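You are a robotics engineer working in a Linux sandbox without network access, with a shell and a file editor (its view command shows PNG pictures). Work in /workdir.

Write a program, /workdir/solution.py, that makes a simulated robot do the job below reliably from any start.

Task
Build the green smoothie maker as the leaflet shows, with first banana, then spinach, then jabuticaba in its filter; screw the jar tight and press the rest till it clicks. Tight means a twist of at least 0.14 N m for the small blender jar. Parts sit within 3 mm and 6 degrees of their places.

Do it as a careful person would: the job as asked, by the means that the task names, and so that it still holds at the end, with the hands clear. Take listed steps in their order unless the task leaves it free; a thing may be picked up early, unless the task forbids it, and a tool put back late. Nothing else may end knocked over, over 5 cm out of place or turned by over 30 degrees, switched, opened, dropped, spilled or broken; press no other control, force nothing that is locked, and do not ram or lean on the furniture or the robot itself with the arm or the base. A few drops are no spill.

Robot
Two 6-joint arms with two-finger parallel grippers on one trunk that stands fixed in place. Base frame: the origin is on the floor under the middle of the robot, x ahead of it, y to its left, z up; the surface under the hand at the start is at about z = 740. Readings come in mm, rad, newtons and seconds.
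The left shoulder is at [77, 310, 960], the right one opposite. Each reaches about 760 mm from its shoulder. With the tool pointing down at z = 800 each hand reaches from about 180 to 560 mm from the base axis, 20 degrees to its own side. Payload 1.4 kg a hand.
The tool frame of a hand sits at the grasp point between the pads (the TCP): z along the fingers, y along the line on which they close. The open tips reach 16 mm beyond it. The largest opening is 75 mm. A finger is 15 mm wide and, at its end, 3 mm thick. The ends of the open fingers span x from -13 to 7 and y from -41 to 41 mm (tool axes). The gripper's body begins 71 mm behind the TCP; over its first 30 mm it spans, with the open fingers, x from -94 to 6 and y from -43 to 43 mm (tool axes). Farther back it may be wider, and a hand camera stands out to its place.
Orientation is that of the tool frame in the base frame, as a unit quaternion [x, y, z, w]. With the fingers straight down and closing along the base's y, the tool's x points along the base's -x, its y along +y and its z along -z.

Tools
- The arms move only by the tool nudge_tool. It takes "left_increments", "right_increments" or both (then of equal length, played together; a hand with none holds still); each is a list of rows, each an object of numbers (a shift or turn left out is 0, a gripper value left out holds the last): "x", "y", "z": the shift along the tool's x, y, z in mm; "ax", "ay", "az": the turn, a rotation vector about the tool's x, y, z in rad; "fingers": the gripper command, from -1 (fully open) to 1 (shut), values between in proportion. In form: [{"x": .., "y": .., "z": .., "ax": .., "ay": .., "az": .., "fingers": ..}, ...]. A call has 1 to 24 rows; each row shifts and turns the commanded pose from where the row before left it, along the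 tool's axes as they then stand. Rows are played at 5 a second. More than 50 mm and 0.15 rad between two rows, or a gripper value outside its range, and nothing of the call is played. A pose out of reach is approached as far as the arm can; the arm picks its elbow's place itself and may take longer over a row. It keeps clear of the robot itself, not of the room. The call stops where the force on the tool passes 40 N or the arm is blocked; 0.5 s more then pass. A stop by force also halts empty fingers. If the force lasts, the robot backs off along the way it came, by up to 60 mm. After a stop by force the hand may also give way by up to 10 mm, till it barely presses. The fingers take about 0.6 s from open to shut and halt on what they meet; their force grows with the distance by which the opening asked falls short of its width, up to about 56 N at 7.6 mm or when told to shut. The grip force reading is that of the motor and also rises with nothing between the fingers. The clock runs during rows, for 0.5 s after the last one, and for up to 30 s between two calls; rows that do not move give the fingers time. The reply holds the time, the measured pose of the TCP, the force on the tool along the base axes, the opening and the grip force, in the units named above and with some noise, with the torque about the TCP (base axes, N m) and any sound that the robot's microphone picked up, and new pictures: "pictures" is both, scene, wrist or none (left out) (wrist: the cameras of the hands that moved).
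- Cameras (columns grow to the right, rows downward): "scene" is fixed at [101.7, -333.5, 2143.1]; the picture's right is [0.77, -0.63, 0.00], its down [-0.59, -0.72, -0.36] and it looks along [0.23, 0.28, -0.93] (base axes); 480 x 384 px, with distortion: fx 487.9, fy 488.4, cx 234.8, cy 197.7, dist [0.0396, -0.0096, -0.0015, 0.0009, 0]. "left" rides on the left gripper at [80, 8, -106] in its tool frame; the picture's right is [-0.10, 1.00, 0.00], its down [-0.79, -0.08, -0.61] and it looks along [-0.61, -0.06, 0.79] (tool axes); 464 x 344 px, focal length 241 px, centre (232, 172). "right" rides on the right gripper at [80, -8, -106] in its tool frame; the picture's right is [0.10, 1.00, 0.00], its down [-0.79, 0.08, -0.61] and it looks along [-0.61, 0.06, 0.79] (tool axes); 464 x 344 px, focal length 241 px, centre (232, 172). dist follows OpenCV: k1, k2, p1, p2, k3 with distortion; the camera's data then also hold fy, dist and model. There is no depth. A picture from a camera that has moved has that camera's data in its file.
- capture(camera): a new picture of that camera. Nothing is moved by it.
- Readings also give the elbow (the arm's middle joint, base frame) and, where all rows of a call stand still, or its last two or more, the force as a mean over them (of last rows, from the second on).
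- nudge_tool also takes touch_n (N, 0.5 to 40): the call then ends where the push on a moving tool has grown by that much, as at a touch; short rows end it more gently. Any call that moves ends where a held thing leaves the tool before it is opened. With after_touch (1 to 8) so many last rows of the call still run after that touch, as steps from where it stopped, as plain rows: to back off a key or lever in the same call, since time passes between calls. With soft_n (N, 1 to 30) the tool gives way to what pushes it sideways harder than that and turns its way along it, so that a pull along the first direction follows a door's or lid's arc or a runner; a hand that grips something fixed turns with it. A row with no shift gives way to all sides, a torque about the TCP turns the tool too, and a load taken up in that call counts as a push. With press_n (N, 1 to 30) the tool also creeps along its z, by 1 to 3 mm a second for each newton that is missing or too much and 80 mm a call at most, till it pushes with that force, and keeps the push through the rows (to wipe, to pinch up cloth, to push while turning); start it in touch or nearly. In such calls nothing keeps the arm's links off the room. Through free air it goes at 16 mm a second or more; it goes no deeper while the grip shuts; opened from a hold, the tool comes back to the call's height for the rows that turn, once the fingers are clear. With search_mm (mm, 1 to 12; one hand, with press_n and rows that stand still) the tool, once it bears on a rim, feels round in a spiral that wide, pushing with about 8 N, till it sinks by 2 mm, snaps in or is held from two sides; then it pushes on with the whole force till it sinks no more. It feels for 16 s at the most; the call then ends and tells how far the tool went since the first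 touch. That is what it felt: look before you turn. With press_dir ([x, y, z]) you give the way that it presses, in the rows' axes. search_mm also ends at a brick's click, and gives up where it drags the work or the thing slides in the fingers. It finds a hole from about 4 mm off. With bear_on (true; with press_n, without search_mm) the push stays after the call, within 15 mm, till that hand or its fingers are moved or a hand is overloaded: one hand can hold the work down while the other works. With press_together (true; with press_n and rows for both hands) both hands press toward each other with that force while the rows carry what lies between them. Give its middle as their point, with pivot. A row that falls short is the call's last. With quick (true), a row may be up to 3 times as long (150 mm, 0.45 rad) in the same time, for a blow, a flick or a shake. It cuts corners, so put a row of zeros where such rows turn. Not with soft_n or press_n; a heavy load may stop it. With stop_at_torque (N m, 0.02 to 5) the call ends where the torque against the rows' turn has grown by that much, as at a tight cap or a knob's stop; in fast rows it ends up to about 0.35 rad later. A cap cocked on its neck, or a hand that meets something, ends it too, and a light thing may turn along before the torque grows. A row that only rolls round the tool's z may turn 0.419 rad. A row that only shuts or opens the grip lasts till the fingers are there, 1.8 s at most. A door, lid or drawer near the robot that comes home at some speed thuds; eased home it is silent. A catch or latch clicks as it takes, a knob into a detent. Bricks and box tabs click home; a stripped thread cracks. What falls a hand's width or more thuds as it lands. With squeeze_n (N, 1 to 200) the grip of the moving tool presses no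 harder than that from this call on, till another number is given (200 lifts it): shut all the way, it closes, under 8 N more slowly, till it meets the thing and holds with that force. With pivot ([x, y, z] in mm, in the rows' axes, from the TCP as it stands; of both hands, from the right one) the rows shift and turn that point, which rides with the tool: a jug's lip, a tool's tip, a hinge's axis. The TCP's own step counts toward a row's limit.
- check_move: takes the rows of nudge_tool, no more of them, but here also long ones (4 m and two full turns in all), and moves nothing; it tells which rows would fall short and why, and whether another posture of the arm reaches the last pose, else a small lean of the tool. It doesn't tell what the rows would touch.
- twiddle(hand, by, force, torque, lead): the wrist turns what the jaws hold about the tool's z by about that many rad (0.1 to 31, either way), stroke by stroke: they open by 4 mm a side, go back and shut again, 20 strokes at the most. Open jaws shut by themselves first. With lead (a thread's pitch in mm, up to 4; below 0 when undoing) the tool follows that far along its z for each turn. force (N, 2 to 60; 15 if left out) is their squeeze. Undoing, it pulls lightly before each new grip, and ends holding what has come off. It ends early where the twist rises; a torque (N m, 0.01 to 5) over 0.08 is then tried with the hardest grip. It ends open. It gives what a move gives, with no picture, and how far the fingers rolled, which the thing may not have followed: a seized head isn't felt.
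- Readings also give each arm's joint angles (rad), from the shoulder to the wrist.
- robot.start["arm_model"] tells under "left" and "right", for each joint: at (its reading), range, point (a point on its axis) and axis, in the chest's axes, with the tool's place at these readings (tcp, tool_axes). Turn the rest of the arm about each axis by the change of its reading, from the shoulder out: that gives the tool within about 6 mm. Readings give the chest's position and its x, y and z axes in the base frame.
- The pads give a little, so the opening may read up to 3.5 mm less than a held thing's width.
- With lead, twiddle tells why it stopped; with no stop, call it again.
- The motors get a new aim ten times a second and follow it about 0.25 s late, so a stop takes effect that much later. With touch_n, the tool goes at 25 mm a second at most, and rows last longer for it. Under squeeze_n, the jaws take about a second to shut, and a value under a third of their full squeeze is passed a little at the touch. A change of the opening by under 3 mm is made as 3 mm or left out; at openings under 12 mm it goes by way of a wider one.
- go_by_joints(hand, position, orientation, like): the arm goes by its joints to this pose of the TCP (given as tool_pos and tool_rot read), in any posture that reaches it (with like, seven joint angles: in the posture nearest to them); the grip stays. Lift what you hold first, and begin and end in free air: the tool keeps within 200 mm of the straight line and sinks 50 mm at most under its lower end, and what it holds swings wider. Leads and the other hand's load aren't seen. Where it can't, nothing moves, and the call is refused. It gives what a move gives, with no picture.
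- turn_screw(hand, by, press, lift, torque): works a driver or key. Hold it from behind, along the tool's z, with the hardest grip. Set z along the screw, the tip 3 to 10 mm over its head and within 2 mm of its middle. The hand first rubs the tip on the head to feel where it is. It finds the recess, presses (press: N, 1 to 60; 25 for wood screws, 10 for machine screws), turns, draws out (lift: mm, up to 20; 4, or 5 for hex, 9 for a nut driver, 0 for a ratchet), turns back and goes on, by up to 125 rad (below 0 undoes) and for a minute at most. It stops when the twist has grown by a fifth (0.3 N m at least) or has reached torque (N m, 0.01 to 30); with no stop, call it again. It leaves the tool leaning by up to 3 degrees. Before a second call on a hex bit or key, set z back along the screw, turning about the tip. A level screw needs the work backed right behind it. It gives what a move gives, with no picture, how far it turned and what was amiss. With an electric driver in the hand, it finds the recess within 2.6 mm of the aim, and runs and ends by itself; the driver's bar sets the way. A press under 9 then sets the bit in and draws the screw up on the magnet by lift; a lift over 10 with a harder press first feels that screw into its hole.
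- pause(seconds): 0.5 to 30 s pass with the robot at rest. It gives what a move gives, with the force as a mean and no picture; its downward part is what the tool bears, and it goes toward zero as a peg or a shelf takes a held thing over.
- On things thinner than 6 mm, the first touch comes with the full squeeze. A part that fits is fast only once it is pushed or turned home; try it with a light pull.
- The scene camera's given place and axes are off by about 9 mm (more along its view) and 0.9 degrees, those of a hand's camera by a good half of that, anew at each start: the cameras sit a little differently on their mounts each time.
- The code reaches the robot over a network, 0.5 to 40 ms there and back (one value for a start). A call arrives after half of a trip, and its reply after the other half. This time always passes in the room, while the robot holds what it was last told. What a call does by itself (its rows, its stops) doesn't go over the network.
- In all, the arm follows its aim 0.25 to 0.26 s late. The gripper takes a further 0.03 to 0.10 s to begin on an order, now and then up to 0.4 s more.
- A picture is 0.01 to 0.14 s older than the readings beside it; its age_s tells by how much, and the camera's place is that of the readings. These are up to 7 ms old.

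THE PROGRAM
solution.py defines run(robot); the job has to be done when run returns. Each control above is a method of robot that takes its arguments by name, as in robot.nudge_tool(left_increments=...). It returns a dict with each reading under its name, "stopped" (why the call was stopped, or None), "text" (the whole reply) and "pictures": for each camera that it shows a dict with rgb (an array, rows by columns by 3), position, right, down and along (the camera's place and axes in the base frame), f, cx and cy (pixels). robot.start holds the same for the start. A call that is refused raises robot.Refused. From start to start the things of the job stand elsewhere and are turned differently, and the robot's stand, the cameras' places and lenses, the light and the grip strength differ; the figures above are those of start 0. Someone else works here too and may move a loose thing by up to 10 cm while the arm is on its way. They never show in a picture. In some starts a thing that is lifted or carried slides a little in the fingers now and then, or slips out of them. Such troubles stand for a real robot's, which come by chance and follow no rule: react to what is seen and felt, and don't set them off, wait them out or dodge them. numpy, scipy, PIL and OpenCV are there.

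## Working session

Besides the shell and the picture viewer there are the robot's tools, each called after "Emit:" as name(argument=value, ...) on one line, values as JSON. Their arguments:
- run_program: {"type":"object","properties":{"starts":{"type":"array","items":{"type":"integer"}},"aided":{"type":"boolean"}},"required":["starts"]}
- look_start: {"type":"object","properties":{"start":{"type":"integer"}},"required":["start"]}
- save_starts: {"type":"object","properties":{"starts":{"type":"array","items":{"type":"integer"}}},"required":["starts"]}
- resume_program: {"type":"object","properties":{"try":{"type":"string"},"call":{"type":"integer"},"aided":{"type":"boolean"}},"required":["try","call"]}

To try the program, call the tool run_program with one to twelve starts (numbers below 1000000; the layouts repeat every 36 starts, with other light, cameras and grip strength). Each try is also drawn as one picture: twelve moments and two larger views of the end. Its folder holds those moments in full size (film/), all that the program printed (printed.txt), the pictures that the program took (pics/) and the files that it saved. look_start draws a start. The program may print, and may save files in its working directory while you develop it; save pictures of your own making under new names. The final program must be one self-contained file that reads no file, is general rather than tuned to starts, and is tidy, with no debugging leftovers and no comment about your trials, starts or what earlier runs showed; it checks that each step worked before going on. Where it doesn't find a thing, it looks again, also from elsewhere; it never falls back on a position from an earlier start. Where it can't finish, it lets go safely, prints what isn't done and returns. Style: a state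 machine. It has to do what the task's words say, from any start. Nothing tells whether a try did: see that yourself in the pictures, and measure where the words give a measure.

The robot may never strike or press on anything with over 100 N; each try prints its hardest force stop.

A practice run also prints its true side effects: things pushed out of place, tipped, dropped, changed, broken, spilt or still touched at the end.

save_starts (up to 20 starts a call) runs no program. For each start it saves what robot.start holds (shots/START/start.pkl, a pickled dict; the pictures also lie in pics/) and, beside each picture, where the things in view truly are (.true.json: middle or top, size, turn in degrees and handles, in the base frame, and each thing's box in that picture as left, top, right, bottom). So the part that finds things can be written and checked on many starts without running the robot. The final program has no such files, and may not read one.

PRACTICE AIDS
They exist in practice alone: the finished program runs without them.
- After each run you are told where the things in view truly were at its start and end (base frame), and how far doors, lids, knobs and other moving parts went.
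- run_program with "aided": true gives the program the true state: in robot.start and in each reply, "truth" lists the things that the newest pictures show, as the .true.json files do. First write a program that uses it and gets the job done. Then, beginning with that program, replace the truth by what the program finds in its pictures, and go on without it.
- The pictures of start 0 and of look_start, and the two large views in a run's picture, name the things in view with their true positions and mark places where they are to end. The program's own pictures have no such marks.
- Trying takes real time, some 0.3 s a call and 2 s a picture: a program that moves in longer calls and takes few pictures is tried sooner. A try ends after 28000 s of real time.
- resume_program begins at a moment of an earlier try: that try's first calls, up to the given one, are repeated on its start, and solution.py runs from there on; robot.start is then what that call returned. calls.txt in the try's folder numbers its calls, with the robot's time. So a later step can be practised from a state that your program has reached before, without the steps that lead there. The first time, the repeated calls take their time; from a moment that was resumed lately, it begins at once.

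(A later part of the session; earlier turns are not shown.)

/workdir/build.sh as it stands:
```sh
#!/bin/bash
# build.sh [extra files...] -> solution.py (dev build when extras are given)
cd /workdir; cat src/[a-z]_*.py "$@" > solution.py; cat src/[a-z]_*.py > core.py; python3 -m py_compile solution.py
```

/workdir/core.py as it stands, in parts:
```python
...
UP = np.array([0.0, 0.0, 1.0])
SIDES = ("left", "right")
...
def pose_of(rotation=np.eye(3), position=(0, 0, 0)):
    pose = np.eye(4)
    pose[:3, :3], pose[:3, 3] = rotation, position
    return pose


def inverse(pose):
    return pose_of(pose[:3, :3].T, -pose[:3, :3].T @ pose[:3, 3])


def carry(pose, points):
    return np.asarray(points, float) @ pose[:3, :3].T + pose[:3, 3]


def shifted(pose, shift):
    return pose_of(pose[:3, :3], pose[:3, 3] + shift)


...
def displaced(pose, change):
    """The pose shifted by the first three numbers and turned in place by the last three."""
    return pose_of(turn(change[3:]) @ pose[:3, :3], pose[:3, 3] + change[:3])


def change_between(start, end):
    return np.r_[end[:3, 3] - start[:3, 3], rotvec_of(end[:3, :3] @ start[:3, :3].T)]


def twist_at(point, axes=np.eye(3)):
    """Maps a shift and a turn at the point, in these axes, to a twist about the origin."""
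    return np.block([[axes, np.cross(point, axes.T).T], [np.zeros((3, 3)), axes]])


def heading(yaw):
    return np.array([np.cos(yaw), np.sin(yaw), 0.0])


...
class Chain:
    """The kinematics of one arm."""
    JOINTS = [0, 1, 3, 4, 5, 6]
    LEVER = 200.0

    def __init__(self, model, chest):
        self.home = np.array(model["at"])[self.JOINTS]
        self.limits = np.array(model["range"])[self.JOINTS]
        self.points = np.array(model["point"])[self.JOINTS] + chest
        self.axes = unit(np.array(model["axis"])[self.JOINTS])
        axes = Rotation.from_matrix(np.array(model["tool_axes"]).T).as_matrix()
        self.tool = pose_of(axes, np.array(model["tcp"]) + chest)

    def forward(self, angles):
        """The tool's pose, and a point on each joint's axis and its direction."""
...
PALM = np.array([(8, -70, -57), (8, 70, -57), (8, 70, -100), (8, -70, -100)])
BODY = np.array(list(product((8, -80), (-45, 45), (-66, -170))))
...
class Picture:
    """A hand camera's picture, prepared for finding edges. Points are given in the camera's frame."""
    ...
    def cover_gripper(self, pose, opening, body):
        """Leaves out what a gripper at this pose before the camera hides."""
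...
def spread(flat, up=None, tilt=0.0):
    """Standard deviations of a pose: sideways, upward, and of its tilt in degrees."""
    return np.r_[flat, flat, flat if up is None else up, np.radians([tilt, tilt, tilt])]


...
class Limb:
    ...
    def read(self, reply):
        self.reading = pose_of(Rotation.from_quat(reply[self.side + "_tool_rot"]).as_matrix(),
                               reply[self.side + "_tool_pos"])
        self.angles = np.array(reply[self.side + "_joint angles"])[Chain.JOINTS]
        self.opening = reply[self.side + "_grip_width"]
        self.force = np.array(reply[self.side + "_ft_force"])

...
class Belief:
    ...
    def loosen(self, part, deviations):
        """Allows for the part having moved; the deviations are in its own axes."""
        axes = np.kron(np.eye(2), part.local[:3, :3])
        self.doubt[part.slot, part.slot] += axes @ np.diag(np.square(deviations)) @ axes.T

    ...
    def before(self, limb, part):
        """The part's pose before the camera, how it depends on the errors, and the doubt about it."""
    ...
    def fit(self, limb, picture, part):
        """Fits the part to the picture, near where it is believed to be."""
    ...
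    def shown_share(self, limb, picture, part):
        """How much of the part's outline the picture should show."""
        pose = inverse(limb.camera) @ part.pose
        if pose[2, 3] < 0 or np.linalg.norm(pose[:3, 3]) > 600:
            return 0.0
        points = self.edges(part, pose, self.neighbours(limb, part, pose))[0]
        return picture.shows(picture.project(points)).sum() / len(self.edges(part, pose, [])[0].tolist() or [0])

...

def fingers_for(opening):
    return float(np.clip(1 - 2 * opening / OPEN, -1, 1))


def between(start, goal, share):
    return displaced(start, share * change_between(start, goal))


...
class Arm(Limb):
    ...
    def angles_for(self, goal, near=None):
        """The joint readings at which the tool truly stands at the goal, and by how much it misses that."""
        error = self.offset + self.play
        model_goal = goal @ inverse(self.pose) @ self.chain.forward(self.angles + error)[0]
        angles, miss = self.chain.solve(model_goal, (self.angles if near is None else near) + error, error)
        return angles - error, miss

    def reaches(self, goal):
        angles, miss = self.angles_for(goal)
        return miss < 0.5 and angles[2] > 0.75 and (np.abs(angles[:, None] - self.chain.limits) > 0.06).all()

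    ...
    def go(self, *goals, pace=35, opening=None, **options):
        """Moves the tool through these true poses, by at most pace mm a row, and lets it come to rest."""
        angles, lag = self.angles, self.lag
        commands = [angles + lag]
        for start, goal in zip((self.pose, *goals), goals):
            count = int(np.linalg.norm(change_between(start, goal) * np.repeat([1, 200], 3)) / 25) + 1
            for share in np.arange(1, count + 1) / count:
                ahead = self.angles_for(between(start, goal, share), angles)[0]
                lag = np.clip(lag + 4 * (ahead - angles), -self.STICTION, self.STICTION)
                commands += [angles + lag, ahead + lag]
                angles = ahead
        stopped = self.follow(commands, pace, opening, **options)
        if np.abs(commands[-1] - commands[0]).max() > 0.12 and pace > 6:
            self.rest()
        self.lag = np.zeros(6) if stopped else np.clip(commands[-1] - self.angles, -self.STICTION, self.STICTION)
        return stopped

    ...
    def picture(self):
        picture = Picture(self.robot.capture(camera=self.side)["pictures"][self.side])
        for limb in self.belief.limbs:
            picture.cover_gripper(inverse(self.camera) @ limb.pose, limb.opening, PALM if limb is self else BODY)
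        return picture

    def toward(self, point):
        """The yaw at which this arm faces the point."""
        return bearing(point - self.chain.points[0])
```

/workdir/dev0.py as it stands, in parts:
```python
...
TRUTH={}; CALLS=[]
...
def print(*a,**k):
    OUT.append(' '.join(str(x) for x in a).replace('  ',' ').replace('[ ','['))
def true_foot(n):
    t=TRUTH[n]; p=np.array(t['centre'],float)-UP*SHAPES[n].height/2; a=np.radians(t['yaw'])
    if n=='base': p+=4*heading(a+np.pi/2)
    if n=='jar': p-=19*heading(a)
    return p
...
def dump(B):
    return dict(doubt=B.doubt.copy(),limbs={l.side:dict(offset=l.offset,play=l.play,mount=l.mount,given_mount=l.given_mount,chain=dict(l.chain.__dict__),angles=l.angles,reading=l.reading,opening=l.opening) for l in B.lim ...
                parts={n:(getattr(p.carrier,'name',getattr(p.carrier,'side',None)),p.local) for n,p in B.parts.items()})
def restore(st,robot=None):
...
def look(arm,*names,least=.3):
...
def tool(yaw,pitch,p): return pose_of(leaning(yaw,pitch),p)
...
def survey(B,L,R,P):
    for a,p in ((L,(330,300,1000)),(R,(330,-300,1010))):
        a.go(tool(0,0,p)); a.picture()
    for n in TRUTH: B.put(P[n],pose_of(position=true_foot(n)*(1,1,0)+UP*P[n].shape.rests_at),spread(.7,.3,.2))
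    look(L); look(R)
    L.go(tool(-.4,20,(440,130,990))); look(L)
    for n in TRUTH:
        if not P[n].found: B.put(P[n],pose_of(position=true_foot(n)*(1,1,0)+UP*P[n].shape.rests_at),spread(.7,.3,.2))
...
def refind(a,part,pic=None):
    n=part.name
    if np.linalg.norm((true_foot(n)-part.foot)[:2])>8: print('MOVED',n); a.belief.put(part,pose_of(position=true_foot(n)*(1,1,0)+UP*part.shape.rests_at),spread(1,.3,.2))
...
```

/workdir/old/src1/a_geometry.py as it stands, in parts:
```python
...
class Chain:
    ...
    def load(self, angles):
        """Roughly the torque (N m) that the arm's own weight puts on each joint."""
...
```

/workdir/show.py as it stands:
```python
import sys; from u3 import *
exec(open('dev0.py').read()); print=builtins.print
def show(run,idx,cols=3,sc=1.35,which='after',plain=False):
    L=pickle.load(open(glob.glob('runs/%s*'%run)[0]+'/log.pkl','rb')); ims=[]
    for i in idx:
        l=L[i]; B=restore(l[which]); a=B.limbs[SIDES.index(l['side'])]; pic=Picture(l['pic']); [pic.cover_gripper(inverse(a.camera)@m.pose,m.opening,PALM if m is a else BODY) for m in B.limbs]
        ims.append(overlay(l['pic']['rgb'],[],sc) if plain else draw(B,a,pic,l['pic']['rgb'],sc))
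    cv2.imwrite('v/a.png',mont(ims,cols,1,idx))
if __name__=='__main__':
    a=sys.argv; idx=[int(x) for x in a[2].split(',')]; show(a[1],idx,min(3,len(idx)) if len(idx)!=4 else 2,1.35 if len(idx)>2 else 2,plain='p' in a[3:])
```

Emit:
resume_program(try="017_start0", call=73, aided=true)

```text
start 0: the program ran to its end; ended at 175 s after 47 calls; force stops 0; side effects: none; picture: runs/018_start0/film.png
truly, at the start (base frame, mm): green motor base middle [550.0, 0.0, 793.0], turned -57.0 degrees; jar pad middle [435.0, 355.0, 758.0], turned -92.0 degrees; impeller plate middle [326.0, 335.0, 759.0], turned -92.0 degrees; gasket middle [430.0, 221.0, 757.0], turned -92.0 degrees; filter tube middle [471.0, -379.0, 817.0], turned -85.0 degrees; banana chunk middle [331.0, -221.0, 768.0], turned -85.0 degrees; frozen spinach ball middle [339.0, -306.0, 764.0], turned -85.0 degrees; frozen jabuticaba middle [346.0, -390.0, 763.0], turned -85.0 degrees; drive clutch middle [314.0, 200.0, 756.0], turned -92.0 degrees; jar collar middle [543.0, 351.0, 769.0], turned -92.0 degrees; small blender jar middle [539.0, -247.0, 823.0], turned -85.0 degrees; black jar lid middle [537.0, 216.0, 761.0], turned -92.0 degrees; filler cap middle [566.0, -371.0, 762.0], turned -85.0 degrees; beige fruit board middle [443.0, -296.0, 746.0], turned -85.0 degrees; grey draining board middle [432.0, 286.0, 747.0], turned -92.0 degrees
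truly, at the end (base frame, mm): green motor base middle [550.0, 0.0, 793.0], turned -57.0 degrees; jar pad middle [553.0, 2.0, 835.0], turned -136.0 degrees; gasket middle [430.0, 221.0, 757.0], turned -92.0 degrees; filter tube middle [471.0, -379.0, 817.0], turned -85.0 degrees; banana chunk middle [331.0, -221.0, 768.0], turned -85.0 degrees; frozen spinach ball middle [339.0, -306.0, 764.0], turned -85.0 degrees; frozen jabuticaba middle [346.0, -390.0, 763.0], turned -85.0 degrees; drive clutch middle [553.0, 2.0, 841.0], turned -108.0 degrees; jar collar middle [553.0, 3.0, 861.0], turned -124.0 degrees; small blender jar middle [539.0, -247.0, 823.0], turned -85.0 degrees; black jar lid middle [537.0, 216.0, 761.0], turned -92.0 degrees; filler cap middle [566.0, -371.0, 762.0], turned -85.0 degrees; beige fruit board middle [443.0, -296.0, 746.0], turned -85.0 degrees; grey draining board middle [432.0, 286.0, 747.0], turned -92.0 degrees; blender leaflet middle [825.0, 215.0, 873.0], turned -91.0 degrees
```

```bash
cd /workdir; cut -c1-330 runs/018_start0/log.txt
```

```text
push 16 [-0.63, 0.19, 15.11] z 850.0
  #78 t111 l {'press_n': 28} f [0.4 -0.2 0. ] tq [-0.02, -0.07, 0.0] w 63.9 gf 0.0 p [550.7 -4.4 865.2] | stopped in row 10 (left hand): the arm was blocked (hand on something outside); the commanded pose is now the measured one
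[0.1 0.3 0.7] 858.4911715303392
look0 #82 l base 0.69 [-1.2 1.3 2. ] pad 0.69 [-0.2 -0.5 0.1]
  pad est [551.8  2.3 832.2] tilt 0.8 true [553.  2. 832.] tilt 0 yaw -136.0 @ 82 rel base [-0.4 -0.2 92. ]
MARK pad done 82
pitch 34
look1 #85 l coll 0.52 lid 0.64
look2 #88 l coll 0.76 [-1.1 0.9 0.1]
look3 #92 l coll 0.72 [0.1 -2.  0.1]
miss [0.1 -1.8 1.6]
  #93 t131 l {'squeeze_n': 50} f [0.4 -0.2 -0.2] tq [-0.02, -0.03, -0.02] w 8.7 gf 49.6 p [538.4 307.8 795.3] | 
look4 #95 l coll 0.74 [-3.1 0.6 0.7]
  collar est [537.4 352.3 772.7] tilt 0.9 true [537. 352. 772.] tilt 1 yaw -90.0 @ 95 rel base [-16.4 349.8 32. ]
MARK collar held 95
look5 #98 l base 0.54 [-2.9 -11.8 -2.8] coll 0.61 [-1.1 0.3 0.6]
look6 #104 l base 0.22 [6.7 0.8 8.1] coll 0.44 [-0.5 0.  0.3]
  collar est [551.4  3.3 853.3] tilt 0.3 true [554. -1. 850.] tilt 1 yaw -128.0 @ 104 rel base [0.6 -3.2 110. ]
  est rel [-1.1  1.2 113.4]
look7 #105 r base 0.40 [0.6 -0.3 -0.1] coll 0.35 [-13.7 -10.9  0.4]
look8 #107 l base 0.29 [1.7 -6.2 3.9] coll 0.37 [0.7 -0.7 -0.3]
  collar est [547.5 -1. 848.7] tilt 0.7 true [557.  0. 849.] tilt 0 yaw -127.0 @ 107 rel base [3.6 -2.2 109. ]
  est rel [-5.  -3. 108.8]
MARK collar over 107
look9 #109 r base 0.62 [0.6 0. -0.2] coll 0.51 [7.9 0.7 -0. ]
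  collar est [552.1 -1.4 846.7] tilt 0.5 true [557.  1. 845.] tilt 0 yaw -127.0 @ 109 rel base [3.6 -1.2 105. ]
[-3.2 -0.7 3.8]
push 5 [-6.65, 1.79, 6.06] z 886.7
push 10 [-2.65, -1.68, 11.88] z 879.4
push 16 [-3.56, -0.82, 18.31] z 876.9
push 22 [-7.3, 1.2, 23.08] z 871.8
look10 #116 r base 0.70 [0.7 0.3 -0.4] coll 0.61 [5.6 2.1 -0.4]
  collar est [550.7  0.3 841.7] tilt 1.2 true [554.  2. 840.] tilt 1 yaw -127.0 @ 116 rel base [0.6 -0.2 100. ]
look11 #120 l base 0.48 [-6. -0.8 2.6] coll 0.52 [-2.5 1.3 3.2]
  collar est [551.9  2.6 838.5] tilt 0.4 true [553.  3. 840.] tilt 0 yaw -124.0 @ 120 rel base [-0.4  0.8 100. ]
  base est [552.5  2.1 739.9] tilt 0.3 true [553.4  2.2 740. ] tilt 0 yaw -57.0 @ 120 rel base [0. 0. 0.]
MARK collar done 120
real s 92 cpu 3
```

```bash
cd /workdir; python3 crop.py 018 5,6,7,8,10,11 collar
```

```text
(no output)
```

View /workdir/v/a.png

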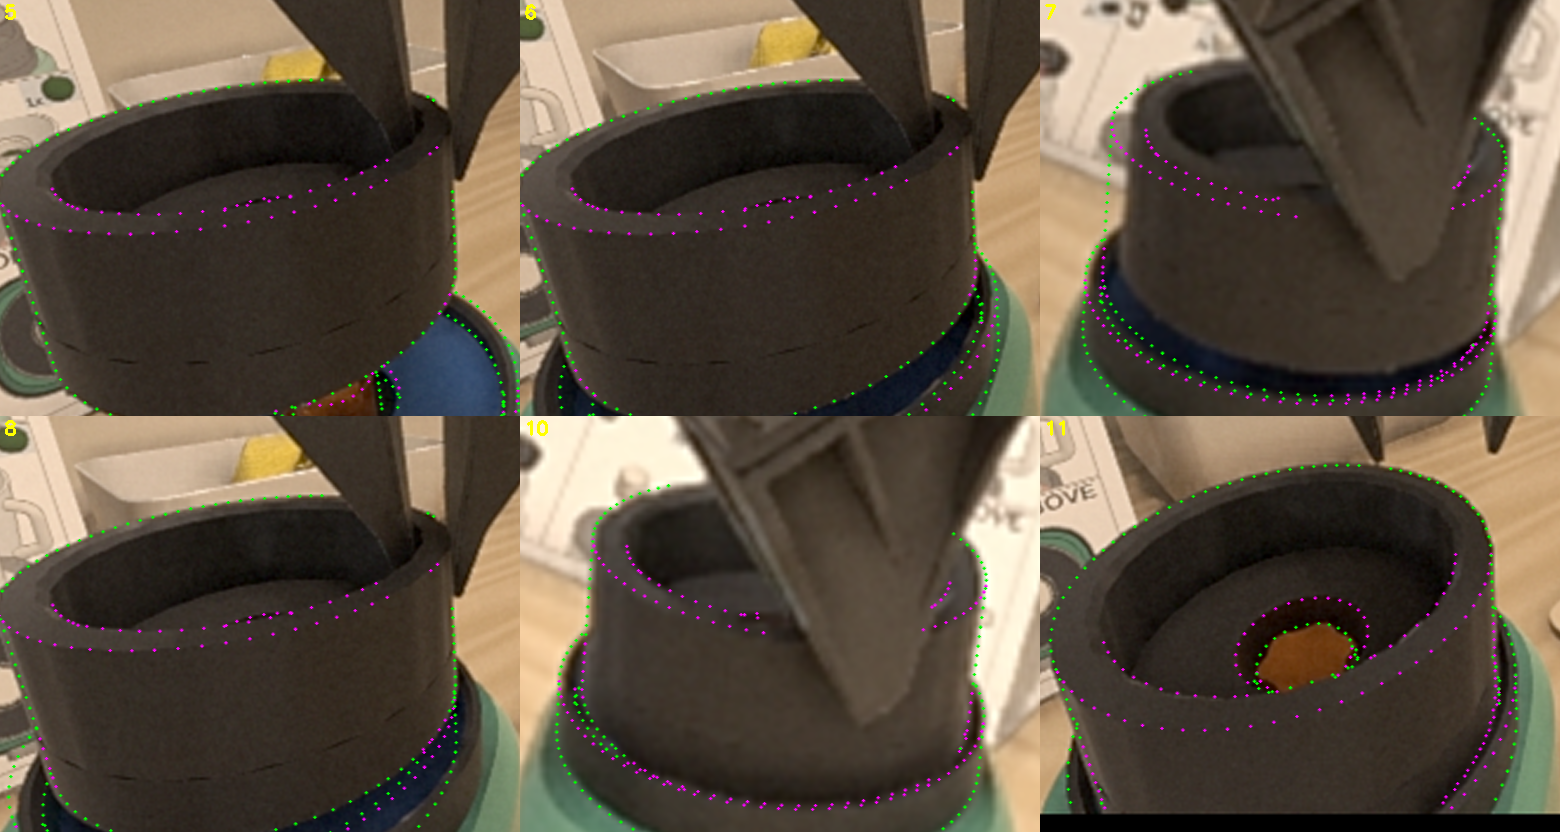

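```bash
cd /workdir; cat > u13.py <<'E'
# collect linearised sightings of resting parts, with truth
from show import *
D=[]
for run in sys.argv[1:]:
  for d in sorted(glob.glob('runs/%s*'%run)):
    try: LL=pickle.load(open(d+'/log.pkl','rb'))
    except Exception as e: print(d,e); continue
    for i,l in enumerate(LL):
        if 'after' not in l: continue
        B=restore(l['after']); a=B.limbs[SIDES.index(l['side'])]; pic=Picture(l['pic']); [pic.cover_gripper(inverse(a.camera)@m.pose,m.opening,PALM if m is a else BODY) for m in B.limbs]
        TRUTH.clear(); TRUTH.update(l['truth']); S=[]
        for n,p in B.parts.items():
            if not p.found or isinstance(p.carrier,Limb) or n in('jar',) or n not in TRUTH or B.shown_share(a,pic,p)<.5: continue
            if np.linalg.norm(true_foot(n)-p.foot)>4: continue
            B.loosen(p,spread(1.5,tilt=1)); s=B.fit(a,pic,p)
            if s.share<.5: continue
            pose,_,doubt=B.before(a,p); meas=displaced(pose,s.change)
            S.append(dict(name=n,meas=meas,info=s.information,true=true_foot(n),r=p.shape.radius,share=s.share))
        if S: D.append(dict(run=d,i=i,call=l['call'],side=l['side'],q=a.angles,e=a.offset+a.play,mount=a.mount,chain=a.chain.__dict__,reading=a.reading,S=S,held=[n for n,p in B.parts.items() if p.carrier is a]))
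        print(d[5:8],i,l['side'][0],[(s['name'][:3],round(s['share'],2)) for s in S])
pickle.dump(D,open('cal.pkl','wb'))
E
python3 u13.py 011 012 013 014 015 016 017 018 | grep ' l \[(' | wc -l
```

```text
41
```

```bash
cd /workdir; cat > x4.py <<'E'
def experiment(B,L,R,P):
    survey(B,L,R,P); base=P['base']; rng=np.random.default_rng(1)
    def lk(a):
        a.picture()
        for n,p in P.items():
            if p.found and n in TRUTH: refind(a,p)
        for p in P.values():
            if p.found: B.loosen(p,spread(.01))
        B.doubt[a.slot,a.slot]+=np.diag(np.r_[[0]*6,a.PLAY**2]); look(a)
    for a,sg in ((L,1),(R,-1)):
        for k in range(5):
            p=np.array([rng.uniform(330,520),sg*rng.uniform(190,360),rng.uniform(860,900) if sg>0 else rng.uniform(960,1000)]); pitch=rng.uniform(5,35)
            if sg<0: p[0]-=60; pitch=rng.uniform(5,20)
            g=tool(a.toward(p),pitch,p)
            if a.reaches(g): a.go(shifted(a.pose,UP*max(0,p[2]+30-a.pose[2,3])),shifted(g,UP*30)); look(a); a.go(g,pace=10); look(a)
            f=base.foot; yaw=a.toward(f); pitch=[32,36,40,44,36][k]; g=lambda h,s=0: tool(yaw,pitch,f+UP*h+s*heading(yaw+np.pi/2)-heading(yaw)*25)
            a.go(shifted(a.pose,UP*max(0,(940 if sg>0 else 990)-a.pose[2,3])),g(200 if sg>0 else 250)); look(a)
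            a.go(g(170),pace=15); look(a); a.go(g(160,4*(-1)**k),pace=3); look(a); a.go(g(158,-2*(-1)**k),pace=3); look(a)
            a.go(g(200 if sg>0 else 250))
        a.go(tool(0,0,(330,sg*300,1000)))
E
./build.sh dev0.py x4.py
```

```text
(no output)
```

Emit:
run_program(starts=[1,2], aided=true)

```text
start 1: the program ran to its end; ended at 254 s after 193 calls; force stops 2, the hardest at 40 N; side effects: none; picture: runs/019_start1/film.png
truly, at the start (base frame, mm): green motor base middle [545.0, 54.0, 793.0], turned -78.0 degrees; jar pad middle [462.0, 385.0, 758.0], turned -91.0 degrees; impeller plate middle [353.0, 362.0, 759.0], turned -91.0 degrees; gasket middle [459.0, 250.0, 757.0], turned -91.0 degrees; filter tube middle [456.0, -384.0, 817.0], turned -93.0 degrees; banana chunk middle [341.0, -208.0, 768.0], turned -93.0 degrees; frozen spinach ball middle [336.0, -293.0, 764.0], turned -93.0 degrees; frozen jabuticaba middle [331.0, -378.0, 763.0], turned -93.0 degrees; drive clutch middle [344.0, 227.0, 756.0], turned -91.0 degrees; jar collar middle [570.0, 384.0, 769.0], turned -91.0 degrees; small blender jar middle [543.0, -263.0, 823.0], turned -93.0 degrees; black jar lid middle [567.0, 249.0, 761.0], turned -91.0 degrees; filler cap middle [551.0, -390.0, 762.0], turned -93.0 degrees; beige fruit board middle [441.0, -298.0, 746.0], turned -93.0 degrees; grey draining board middle [460.0, 315.0, 747.0], turned -91.0 degrees
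truly, at the end (base frame, mm): green motor base middle [545.0, 54.0, 793.0], turned -78.0 degrees; jar pad middle [462.0, 385.0, 758.0], turned -91.0 degrees; impeller plate middle [353.0, 362.0, 759.0], turned -91.0 degrees; filter tube middle [456.0, -384.0, 817.0], turned -93.0 degrees; banana chunk middle [341.0, -208.0, 768.0], turned -93.0 degrees; frozen spinach ball middle [336.0, -293.0, 764.0], turned -93.0 degrees; frozen jabuticaba middle [331.0, -378.0, 763.0], turned -93.0 degrees; drive clutch middle [344.0, 227.0, 756.0], turned -91.0 degrees; jar collar middle [570.0, 384.0, 769.0], turned -91.0 degrees; small blender jar middle [543.0, -263.0, 823.0], turned -93.0 degrees; black jar lid middle [567.0, 249.0, 761.0], turned -91.0 degrees; filler cap middle [551.0, -390.0, 762.0], turned -93.0 degrees; beige fruit board middle [441.0, -298.0, 746.0], turned -93.0 degrees; grey draining board middle [460.0, 315.0, 747.0], turned -91.0 degrees

start 2: the program ran to its end; ended at 231 s after 184 calls; force stops 0; side effects: none; picture: runs/019_start2/film.png
truly, at the start (base frame, mm): green motor base middle [543.0, 69.0, 793.0], turned -82.0 degrees; jar pad middle [430.0, 386.0, 758.0], turned -88.0 degrees; impeller plate middle [323.0, 358.0, 759.0], turned -88.0 degrees; gasket middle [435.0, 251.0, 757.0], turned -88.0 degrees; filter tube middle [481.0, -366.0, 817.0], turned -87.0 degrees; banana chunk middle [346.0, -204.0, 768.0], turned -87.0 degrees; frozen spinach ball middle [351.0, -288.0, 764.0], turned -87.0 degrees; frozen jabuticaba middle [356.0, -373.0, 763.0], turned -87.0 degrees; drive clutch middle [320.0, 222.0, 756.0], turned -88.0 degrees; jar collar middle [538.0, 389.0, 769.0], turned -88.0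 degrees; small blender jar middle [553.0, -236.0, 823.0], turned -87.0 degrees; black jar lid middle [543.0, 254.0, 761.0], turned -88.0 degrees; filler cap middle [576.0, -361.0, 762.0], turned -87.0 degrees; grey draining board middle [433.0, 316.0, 747.0], turned -88.0 degrees; beige fruit board middle [456.0, -282.0, 746.0], turned -87.0 degrees
truly, at the end (base frame, mm): green motor base middle [543.0, 69.0, 793.0], turned -82.0 degrees; impeller plate middle [323.0, 358.0, 759.0], turned -88.0 degrees; gasket middle [435.0, 251.0, 757.0], turned -88.0 degrees; filter tube middle [481.0, -366.0, 817.0], turned -87.0 degrees; banana chunk middle [346.0, -204.0, 768.0], turned -87.0 degrees; frozen spinach ball middle [351.0, -288.0, 764.0], turned -87.0 degrees; frozen jabuticaba middle [356.0, -373.0, 763.0], turned -87.0 degrees; drive clutch middle [320.0, 222.0, 756.0], turned -88.0 degrees; small blender jar middle [553.0, -236.0, 823.0], turned -87.0 degrees; black jar lid middle [543.0, 254.0, 761.0], turned -88.0 degrees; filler cap middle [576.0, -361.0, 762.0], turned -87.0 degrees; grey draining board middle [433.0, 316.0, 747.0], turned -88.0 degrees; beige fruit board middle [456.0, -282.0, 746.0], turned -87.0 degrees
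```

```bash
cd /workdir; tail -n 2 runs/019*/log.txt; grep -c look runs/019*/log.txt; grep -h -e MOVED -e '#.*|' runs/019*/log.txt | cut -c1-250 | head
```

```text
==> runs/019_start1/log.txt <==
look62 #189 r base 0.64 pad 0.77 coll 0.89 gask 0.70 lid 0.68
real s 239 cpu 15

==> runs/019_start2/log.txt <==
look60 #180 r base 0.65 coll 0.89 gask 0.67 lid 0.60
real s 218 cpu 14
runs/019_start1/log.txt:63
runs/019_start2/log.txt:61
  #116 t140 r {} f [1.8 0.5 1.5] tq [-0.03, 0.03, 0.05] w 75.0 gf 0.0 p [414. -64.8 761.5] | stopped in row 18 (right hand): the force on the tool passed its limit at 40 N (the readings are from after the stop); the commanded pose is now the measured
  #136 t174 r {} f [1.5 1.7 0.8] tq [-0.04, 0.03, 0.03] w 75.0 gf 0.1 p [411.5 -54.4 760.8] | stopped in row 17 (right hand): the force on the tool passed its limit at 40 N (the readings are from after the stop); the commanded pose is now the measure
```

```bash
cd /workdir; python3 - <<'E'
exec(open('/workdir/core.py').read()); exec(open('/workdir/dev0.py').read()); print=builtins.print
C=pickle.load(open('runs/019_start1/calls.pkl','rb'))
for n,name,kw,o in C:
    if 110<=n<=118 and name=='nudge_tool':
        r=kw['right_increments']; print(n,len(r),o['right_tool_pos'],o['right_joint angles'],[k for k in o if 'reach' in k],o['stopped'] and 'STOP')
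        if n in(115,116): print(np.array([[x.get(k,0)*(100 if k[0]=='a' else 1) for k in('x','y','z','ax','ay','az')] for x in r]))
LL=pickle.load(open('runs/019_start1/log.pkl','rb')); print([(l['call'],l['side'][0]) for l in LL if 105<l['call']<125])
E
```

```text
110 11 [526.3, 48.7, 903.1] [0.66, 0.962, 0.0, 0.78, 0.822, 1.637, 0.019] [] None
112 8 [527.8, 45.0, 899.8] [0.653, 0.958, 0.0, 0.798, 0.812, 1.635, 0.016] [] None
114 8 [514.6, 30.5, 978.8] [0.646, 0.944, 0.0, 0.501, 1.127, 1.634, 0.019] [] None
115 1 [514.6, 30.5, 979.0] [0.646, 0.944, 0.0, 0.501, 1.127, 1.634, 0.019] [] None
[[0 0 0 0 0 0]]
116 24 [414.0, -64.8, 761.5] [0.604, 1.227, 0.0, 0.824, 1.281, 1.623, 0.03] [] STOP
[[  1.3   0.1   1.9   0.    0.6  -0. ]
 [ -1.2  -0.2  -2.8  -0.   -0.    0. ]
 [ -1.8  -0.2  -4.2  -0.   -0.1   0. ]
 [ -4.3  -0.7 -11.6  -0.   -1.1   0.1]
 [ 19.3  -8.4   3.    1.3   7.6   1.8]
 [ 27.4  -7.3  13.9   1.2   9.7   1.4]
 [ 26.7  -0.1  23.5   0.4   7.4  -0.2]
 [ 24.8   0.1  25.4   0.4   7.4  -0.2]
 [ 22.9   0.2  27.2   0.4   7.4  -0.2]
 [ 20.8   0.4  28.8   0.4   7.4  -0.2]
 [ 18.6   0.5  30.3   0.4   7.4  -0.2]
 [ 16.3   0.7  31.6   0.4   7.4  -0.2]
 [ 13.9   0.8  32.7   0.4   7.4  -0.2]
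 [ 11.4   1.   33.6   0.4   7.4  -0.2]
 [  8.9   1.1  34.4   0.4   7.4  -0.2]
 [  6.3   1.2  35.    0.4   7.4  -0.2]
 [  3.7   1.4  35.3   0.4   7.4  -0.2]
 [  1.    1.5  35.5   0.4   7.4  -0.2]
 [  0.4 -31.7   5.3  -3.2   1.2  10.7]
 [ -0.2 -35.2   4.4  -4.3   1.2   9.9]
 [ -0.4 -33.4   4.3  -4.3   1.1   7. ]
 [  0.2 -34.8   4.6  -4.8   1.1   6.9]
 [  0.3 -23.    2.9  -3.2   0.7   4.1]
 [  0.  -11.8   1.3  -1.6   0.3   2. ]]
117 1 [417.1, -62.5, 759.7] [0.604, 1.227, 0.0, 0.824, 1.264, 1.625, 0.03] [] None
118 1 [417.1, -62.5, 759.6] [0.604, 1.229, 0.0, 0.824, 1.264, 1.625, 0.03] [] None
[(106, 'r'), (109, 'r'), (111, 'r'), (113, 'r'), (119, 'r'), (123, 'r')]
```

```bash
cd /workdir; python3 - <<'E'
p='src/e_arm.py'; s=open(p).read()
s=s.replace('''                ahead = self.angles_for(between(start, goal, share), angles)[0]
''','''                ahead, miss = self.angles_for(between(start, goal, share), angles)
                if miss > 10:
                    raise Trouble(f"the {self.side} arm cannot reach {goal[:3, 3].round()}")
''')
s=s.replace('''def fingers_for''','''class Trouble(Exception):
    """Something did not go as it should."""


def fingers_for''',1)
open(p,'w').write(s)
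p='src/a_geometry.py'; s=open(p).read()
s=s.replace('''        self.points = np.array(model["point"])''','''        self.limits[2, 0] = self.STRAIGHTEST
        self.points = np.array(model["point"])''')
s=s.replace("    LEVER = 200.0\n","    LEVER = 200.0\n    STRAIGHTEST = 0.55      # rad; an elbow that is bent less makes the arm swing\n")
open(p,'w').write(s)
E
./build.sh; python3 u13.py 019 > v/cal.txt; wc -l v/cal.txt
cat > u14.py <<'E'
# batch fit of arm error models
exec(open('/workdir/core.py').read()); exec(open('/workdir/dev0.py').read()); print=builtins.print
import sys
D=pickle.load(open('cal.pkl','rb'))
def gravity(ch,q):
    pose,pts,ax=ch.forward(q); cs=[(1,(pts[1]+pts[2])/2,1.5),(2,(pts[2]+pts[3])/2,1.0),(3,pts[4],.5),(5,carry(pose,(0,0,-110)),.9)]
    return np.array([sum(np.cross(c-pts[j],-UP*m*9.81)@ax[j] for k,c,m in cs if k>=j) for j in range(6)])/1000
def dirs(run,side):
    C=pickle.load(open(run+'/calls.pkl','rb')); out={}; s=np.zeros(6); last=None
    for n,name,kw,o in C:
        if not isinstance(o,dict): continue
        q=np.array(o[side+'_joint angles'])[Chain.JOINTS]
        if last is not None: s=np.clip(s+(q-last)/.004,-1,1)
        last=q; out[n]=s.copy()
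    return out
def solve(V,feats,play,verbose=False):
    ch=Chain.__new__(Chain); ch.__dict__.update(V[0]['chain']); keys=sorted({(s['name'],tuple(s['true'].round())) for v in V for s in v['S']})
    q0=np.mean([v['q'] for v in V],0); F=[feats(v,ch,q0) for v in V]; nf=F[0][0].shape[1]; N=nf+6+3*len(keys)
    prior=np.r_[F[0][1],[1,1,1,.005,.005,.005],[.4]*3*len(keys)]; A=np.diag(1/prior**2); b=np.zeros(N); rows=[]; ll=0
    for v,(Phi,_) in zip(V,F):
        q=v['q']; e=v['e']; T=ch.forward(q+e)[0]@inverse(ch.forward(q)[0])@v['reading']; cam=T@v['mount']; _,pts,ax=ch.forward(q+e); M=np.c_[np.cross(pts,ax),ax].T
        H=[];r=[];R=[];G=[]
        for s in v['S']:
            pred=inverse(cam)@pose_of(position=s['true']); res=change_between(pred,s['meas']); W=np.linalg.inv(twist_at(s['true'],cam[:3,:3]))
            tz=np.cross(pred[:3,2],s['meas'][:3,2]); res[3:]=tz
            h=np.zeros((6,N)); Jq=-W@M; h[:,:nf]=Jq@Phi; h[:,nf:nf+6]=-W@twist_at(cam[:3,3],cam[:3,:3]); k=nf+6+3*keys.index((s['name'],tuple(s['true'].round()))); h[:3,k:k+3]=cam[:3,:3].T
            d=np.linalg.norm(pred[:3,3]); Rn=np.linalg.inv(s['info']+np.diag([1e-4]*3+[1.]*3))+np.diag(spread(.25,tilt=.6)**2); Rn[:3,:3]+=np.outer(pred[:3,3],pred[:3,3])*(np.hypot(.15,.0015*d)/s['r'])**2
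            Rn[3:,3:]+=np.outer(pred[:3,2],pred[:3,2])
            H.append(h); r.append(res+Jq@e); R.append(Rn); G.append(Jq)
        H,r,G=np.vstack(H),np.concatenate(r),np.vstack(G); S=block_diag(*R)+G@np.diag(play**2)@G.T; Si=np.linalg.inv(S)
        A+=H.T@Si@H; b+=H.T@Si@r; ll+=r@Si@r+np.linalg.slogdet(S)[1]; rows.append((H,r,Si,G))
    x=np.linalg.solve(A,b); ll+=-b@x+np.linalg.slogdet(A)[1]+2*np.log(prior).sum()
    return ll,x,nf,rows,np.sqrt(np.diag(np.linalg.inv(A)))
I=np.eye(6)
def mk(*kinds):
    def f(v,ch,q0):
        P=[I];s=[[.05]*6]
        if 'slope' in kinds: P.append(np.diag(v['q']-q0)); s.append([.02]*6)
        if 'quad' in kinds: P.append(np.diag((v['q']-q0)**2)); s.append([.02]*6)
        if 'grav' in kinds: P.append(np.diag(gravity(ch,v['q'])-gravity(ch,q0))); s.append([.005]*3+[.02]*3)
        if 'back' in kinds: P.append(np.diag(v['dir'])); s.append([.005]*6)
        return np.hstack(P),np.concatenate(s)
    return f
if __name__=='__main__':
  for run in sorted({v['run'] for v in D}):
    for side in SIDES:
        V=[v for v in D if v['run']==run and v['side']==side]; dd=dirs(run,side)
        for v in V: v['dir']=dd[v['call']]
        print(run,side,len(V))
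        for kinds in ((),('slope',),('grav',),('back',),('slope','back'),('slope','grav','back'),('slope','quad','grav','back')):
            best=min((solve(V,mk(*kinds),np.full(6,np.radians(p)))[0],p) for p in (.02,.05,.1,.2,.3)); print('  ',kinds,'%.0f'%best[0],best[1])
        ll,x,nf,rows,sd=solve(V,mk('slope','grav','back'),np.full(6,np.radians(.05))); print((x[:nf]*1000).reshape(-1,6),'\n',(sd[:nf]*1000).reshape(-1,6)[1:], x[nf:nf+3],x[nf+3:nf+6]*1000)
E
python3 u14.py
```

```text
124 v/cal.txtTraceback (most recent call last):
  File "/workdir/u14.py", line 47, in <module>
    V=[v for v in D if v['run']==run and v['side']==side]; dd=dirs(run,side)
                                                              ~~~~^^^^^^^^^^
  File "/workdir/u14.py", line 12, in dirs
    q=np.array(o[side+'_joint angles'])[Chain.JOINTS]
               ~^^^^^^^^^^^^^^^^^^^^^^
KeyError: 'left_joint angles'
```

```bash
cd /workdir; sed -i "s/        if not isinstance(o,dict): continue/        if not isinstance(o,dict) or name=='capture': out[n]=s.copy(); continue/" u14.py; python3 u14.py
```

```text
runs/019_start1 left 32
   () -551 0.3
   ('slope',) -696 0.1
   ('grav',) -558 0.2
   ('back',) -589 0.2
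   ('slope', 'back') -719 0.05
   ('slope', 'grav', 'back') -716 0.05
   ('slope', 'quad', 'grav', 'back') -712 0.05
[[-10.7  71.7 -81.8  95.4  -9.8 -92.2]
 [-40.7  -1.8   5.   -1.2   2.  -22.5]
 [  0.   -1.6   0.1   8.   14.1  -8.5]
 [ -1.9  -1.6  -1.   -0.7   0.5  -1.2]] 
 [[ 1.9 15.9  4.2  7.1 19.1 14.9]
 [ 5.   1.9  3.1  7.3 17.7 19.7]
 [ 0.3  0.6  0.5  0.6  0.5  0.7]] [-0.4  0.8 -0. ] [0.8 0.4 2.8]
runs/019_start1 right 29
   () -1124 0.1
   ('slope',) -1145 0.05
   ('grav',) -1159 0.05
   ('back',) -1158 0.05
   ('slope', 'back') -1172 0.05
   ('slope', 'grav', 'back') -1176 0.05
   ('slope', 'quad', 'grav', 'back') -1167 0.05
[[-20.   -0.1   8.    1.9 -60.9 -18.2]
 [  0.5  -4.   -1.3  -1.5 -13.4   2.6]
 [  0.    2.1   4.4   2.4   3.4   2.6]
 [ -1.8  -0.4  -0.6   0.1  -0.1   0.1]] 
 [[ 2.2  9.7  3.2  5.6 16.2 19.6]
 [ 5.   1.4  3.2  5.8 19.4 19.8]
 [ 0.3  0.3  0.6  0.5  0.4  0.4]] [-0.4  0.2 -0.4] [-1.3 -0.3  1.2]
runs/019_start2 left 32
   () -543 0.2
   ('slope',) -648 0.1
   ('grav',) -585 0.2
   ('back',) -536 0.2
   ('slope', 'back') -679 0.05
   ('slope', 'grav', 'back') -681 0.05
   ('slope', 'quad', 'grav', 'back') -682 0.02
[[  5.1 -49.9  63.  -79.3  -1.7  -7.8]
 [ 29.8   2.7   4.8   3.1 -12.6  10.2]
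 [  0.    4.7   0.6  -4.8   0.9  -0.3]
 [ -1.9   0.1  -0.4   0.2  -0.3  -0.1]] 
 [[ 1.9 15.1  4.1  6.6 18.7 19.7]
 [ 5.   1.9  3.1  7.  19.6 19.9]
 [ 0.2  0.5  0.4  0.5  0.4  0.7]] [-2.  -0.5 -1.5] [-6.3 -1.5  6.8]
runs/019_start2 right 29
   () -895 0.1
   ('slope',) -901 0.05
   ('grav',) -893 0.1
   ('back',) -928 0.05
   ('slope', 'back') -934 0.05
   ('slope', 'grav', 'back') -950 0.02
   ('slope', 'quad', 'grav', 'back') -962 0.02
[[ -0.4  10.3 -10.   14.3  15.9  14.9]
 [ -7.7   7.5   5.7   9.   -6.   -1.5]
 [  0.    0.    1.5  14.2   3.5  -1.5]
 [ -2.    0.1   0.4   0.2   0.4  -0.2]] 
 [[ 2.1  9.9  3.3  5.3 18.9 19.9]
 [ 5.   1.4  3.3  5.1 19.8 19.9]
 [ 0.2  0.4  0.5  0.5  0.4  0.5]] [1.  0.9 0.4] [ 2.4  0.6 -3.4]
```

```bash
cd /workdir; cat > u15.py <<'E'
src=open('u14.py').read().split("if __name__")[0].replace("[1,1,1,.005,.005,.005]","MP"); exec(src)
G=[]
for run in sorted({v['run'] for v in D}):
    for side in SIDES:
        V=[v for v in D if v['run']==run and v['side']==side]; dd=dirs(run,side)
        for v in V: v['dir']=dd[v['call']]
        G.append(V)
def test(name,slope,grav=0,mp=(1,.005),play=[.05]*6,back=[1.9,.4,.4,0,0,0]):
    global MP; MP=[mp[0]]*3+[mp[1]]*3
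    def f(v,ch,q0): return np.hstack([I,np.diag(v['q']-q0),np.diag(gravity(ch,v['q'])-gravity(ch,q0))]),np.r_[[.05]*6,slope,np.array([.005]*3+[.02]*3)*grav+1e-6]
    out=[]
    for V in G:
        W=[dict(v,q=v['q']-v['dir']*np.array(back)/1000,e=v['e']+v['dir']*np.array(back)/1000,reading=None) for v in V]
        ch=Chain.__new__(Chain); ch.__dict__.update(V[0]['chain'])
        for w,v in zip(W,V): w['reading']=ch.forward(w['q'])[0]@inverse(ch.forward(v['q'])[0])@v['reading']
        out.append(solve(W,f,np.radians(play))[0])
    print(name,np.round(out),round(sum(out)))
S=[.03,.01,.01,.01,.01,.01]
test('base',S); test('no mount',S,mp=(.01,1e-4)); test('mount2',S,mp=(2,.01)); test('grav',S,.6); test('only J1 slope',[.03]+[1e-5]*5); test('only J1 slope+grav',[.03]+[1e-5]*5,.6); test('slope .02',[.03]+[.02]*5)
test('back J1 only',S,back=[1.9,0,0,0,0,0]); test('play .03',S,play=[.03]*6); test('play .08',S,play=[.08]*6); test('play wrist',S,play=[.04,.03,.04,.1,.1,.1]); test('play arm',S,play=[.07,.07,.07,.02,.02,.02])
E
python3 u15.py
```

```text
base [ -735. -1203.  -703.  -966.] -3607
no mount [ -735. -1197.  -657.  -964.] -3553
mount2 [ -734. -1204.  -717.  -965.] -3620
grav [ -737. -1210.  -713.  -969.] -3629
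only J1 slope [ -638. -1178.  -609.  -964.] -3389
only J1 slope+grav [ -737. -1215.  -715.  -972.] -3640
slope .02 [ -737. -1201.  -708.  -962.] -3608
back J1 only [ -728. -1201.  -702.  -967.] -3598
play .03 [ -730. -1209.  -714.  -977.] -3631
play .08 [ -724. -1174.  -677.  -935.] -3510
play wrist [ -754. -1194.  -702.  -954.] -3603
play arm [ -700. -1190.  -683.  -955.] -3528
```

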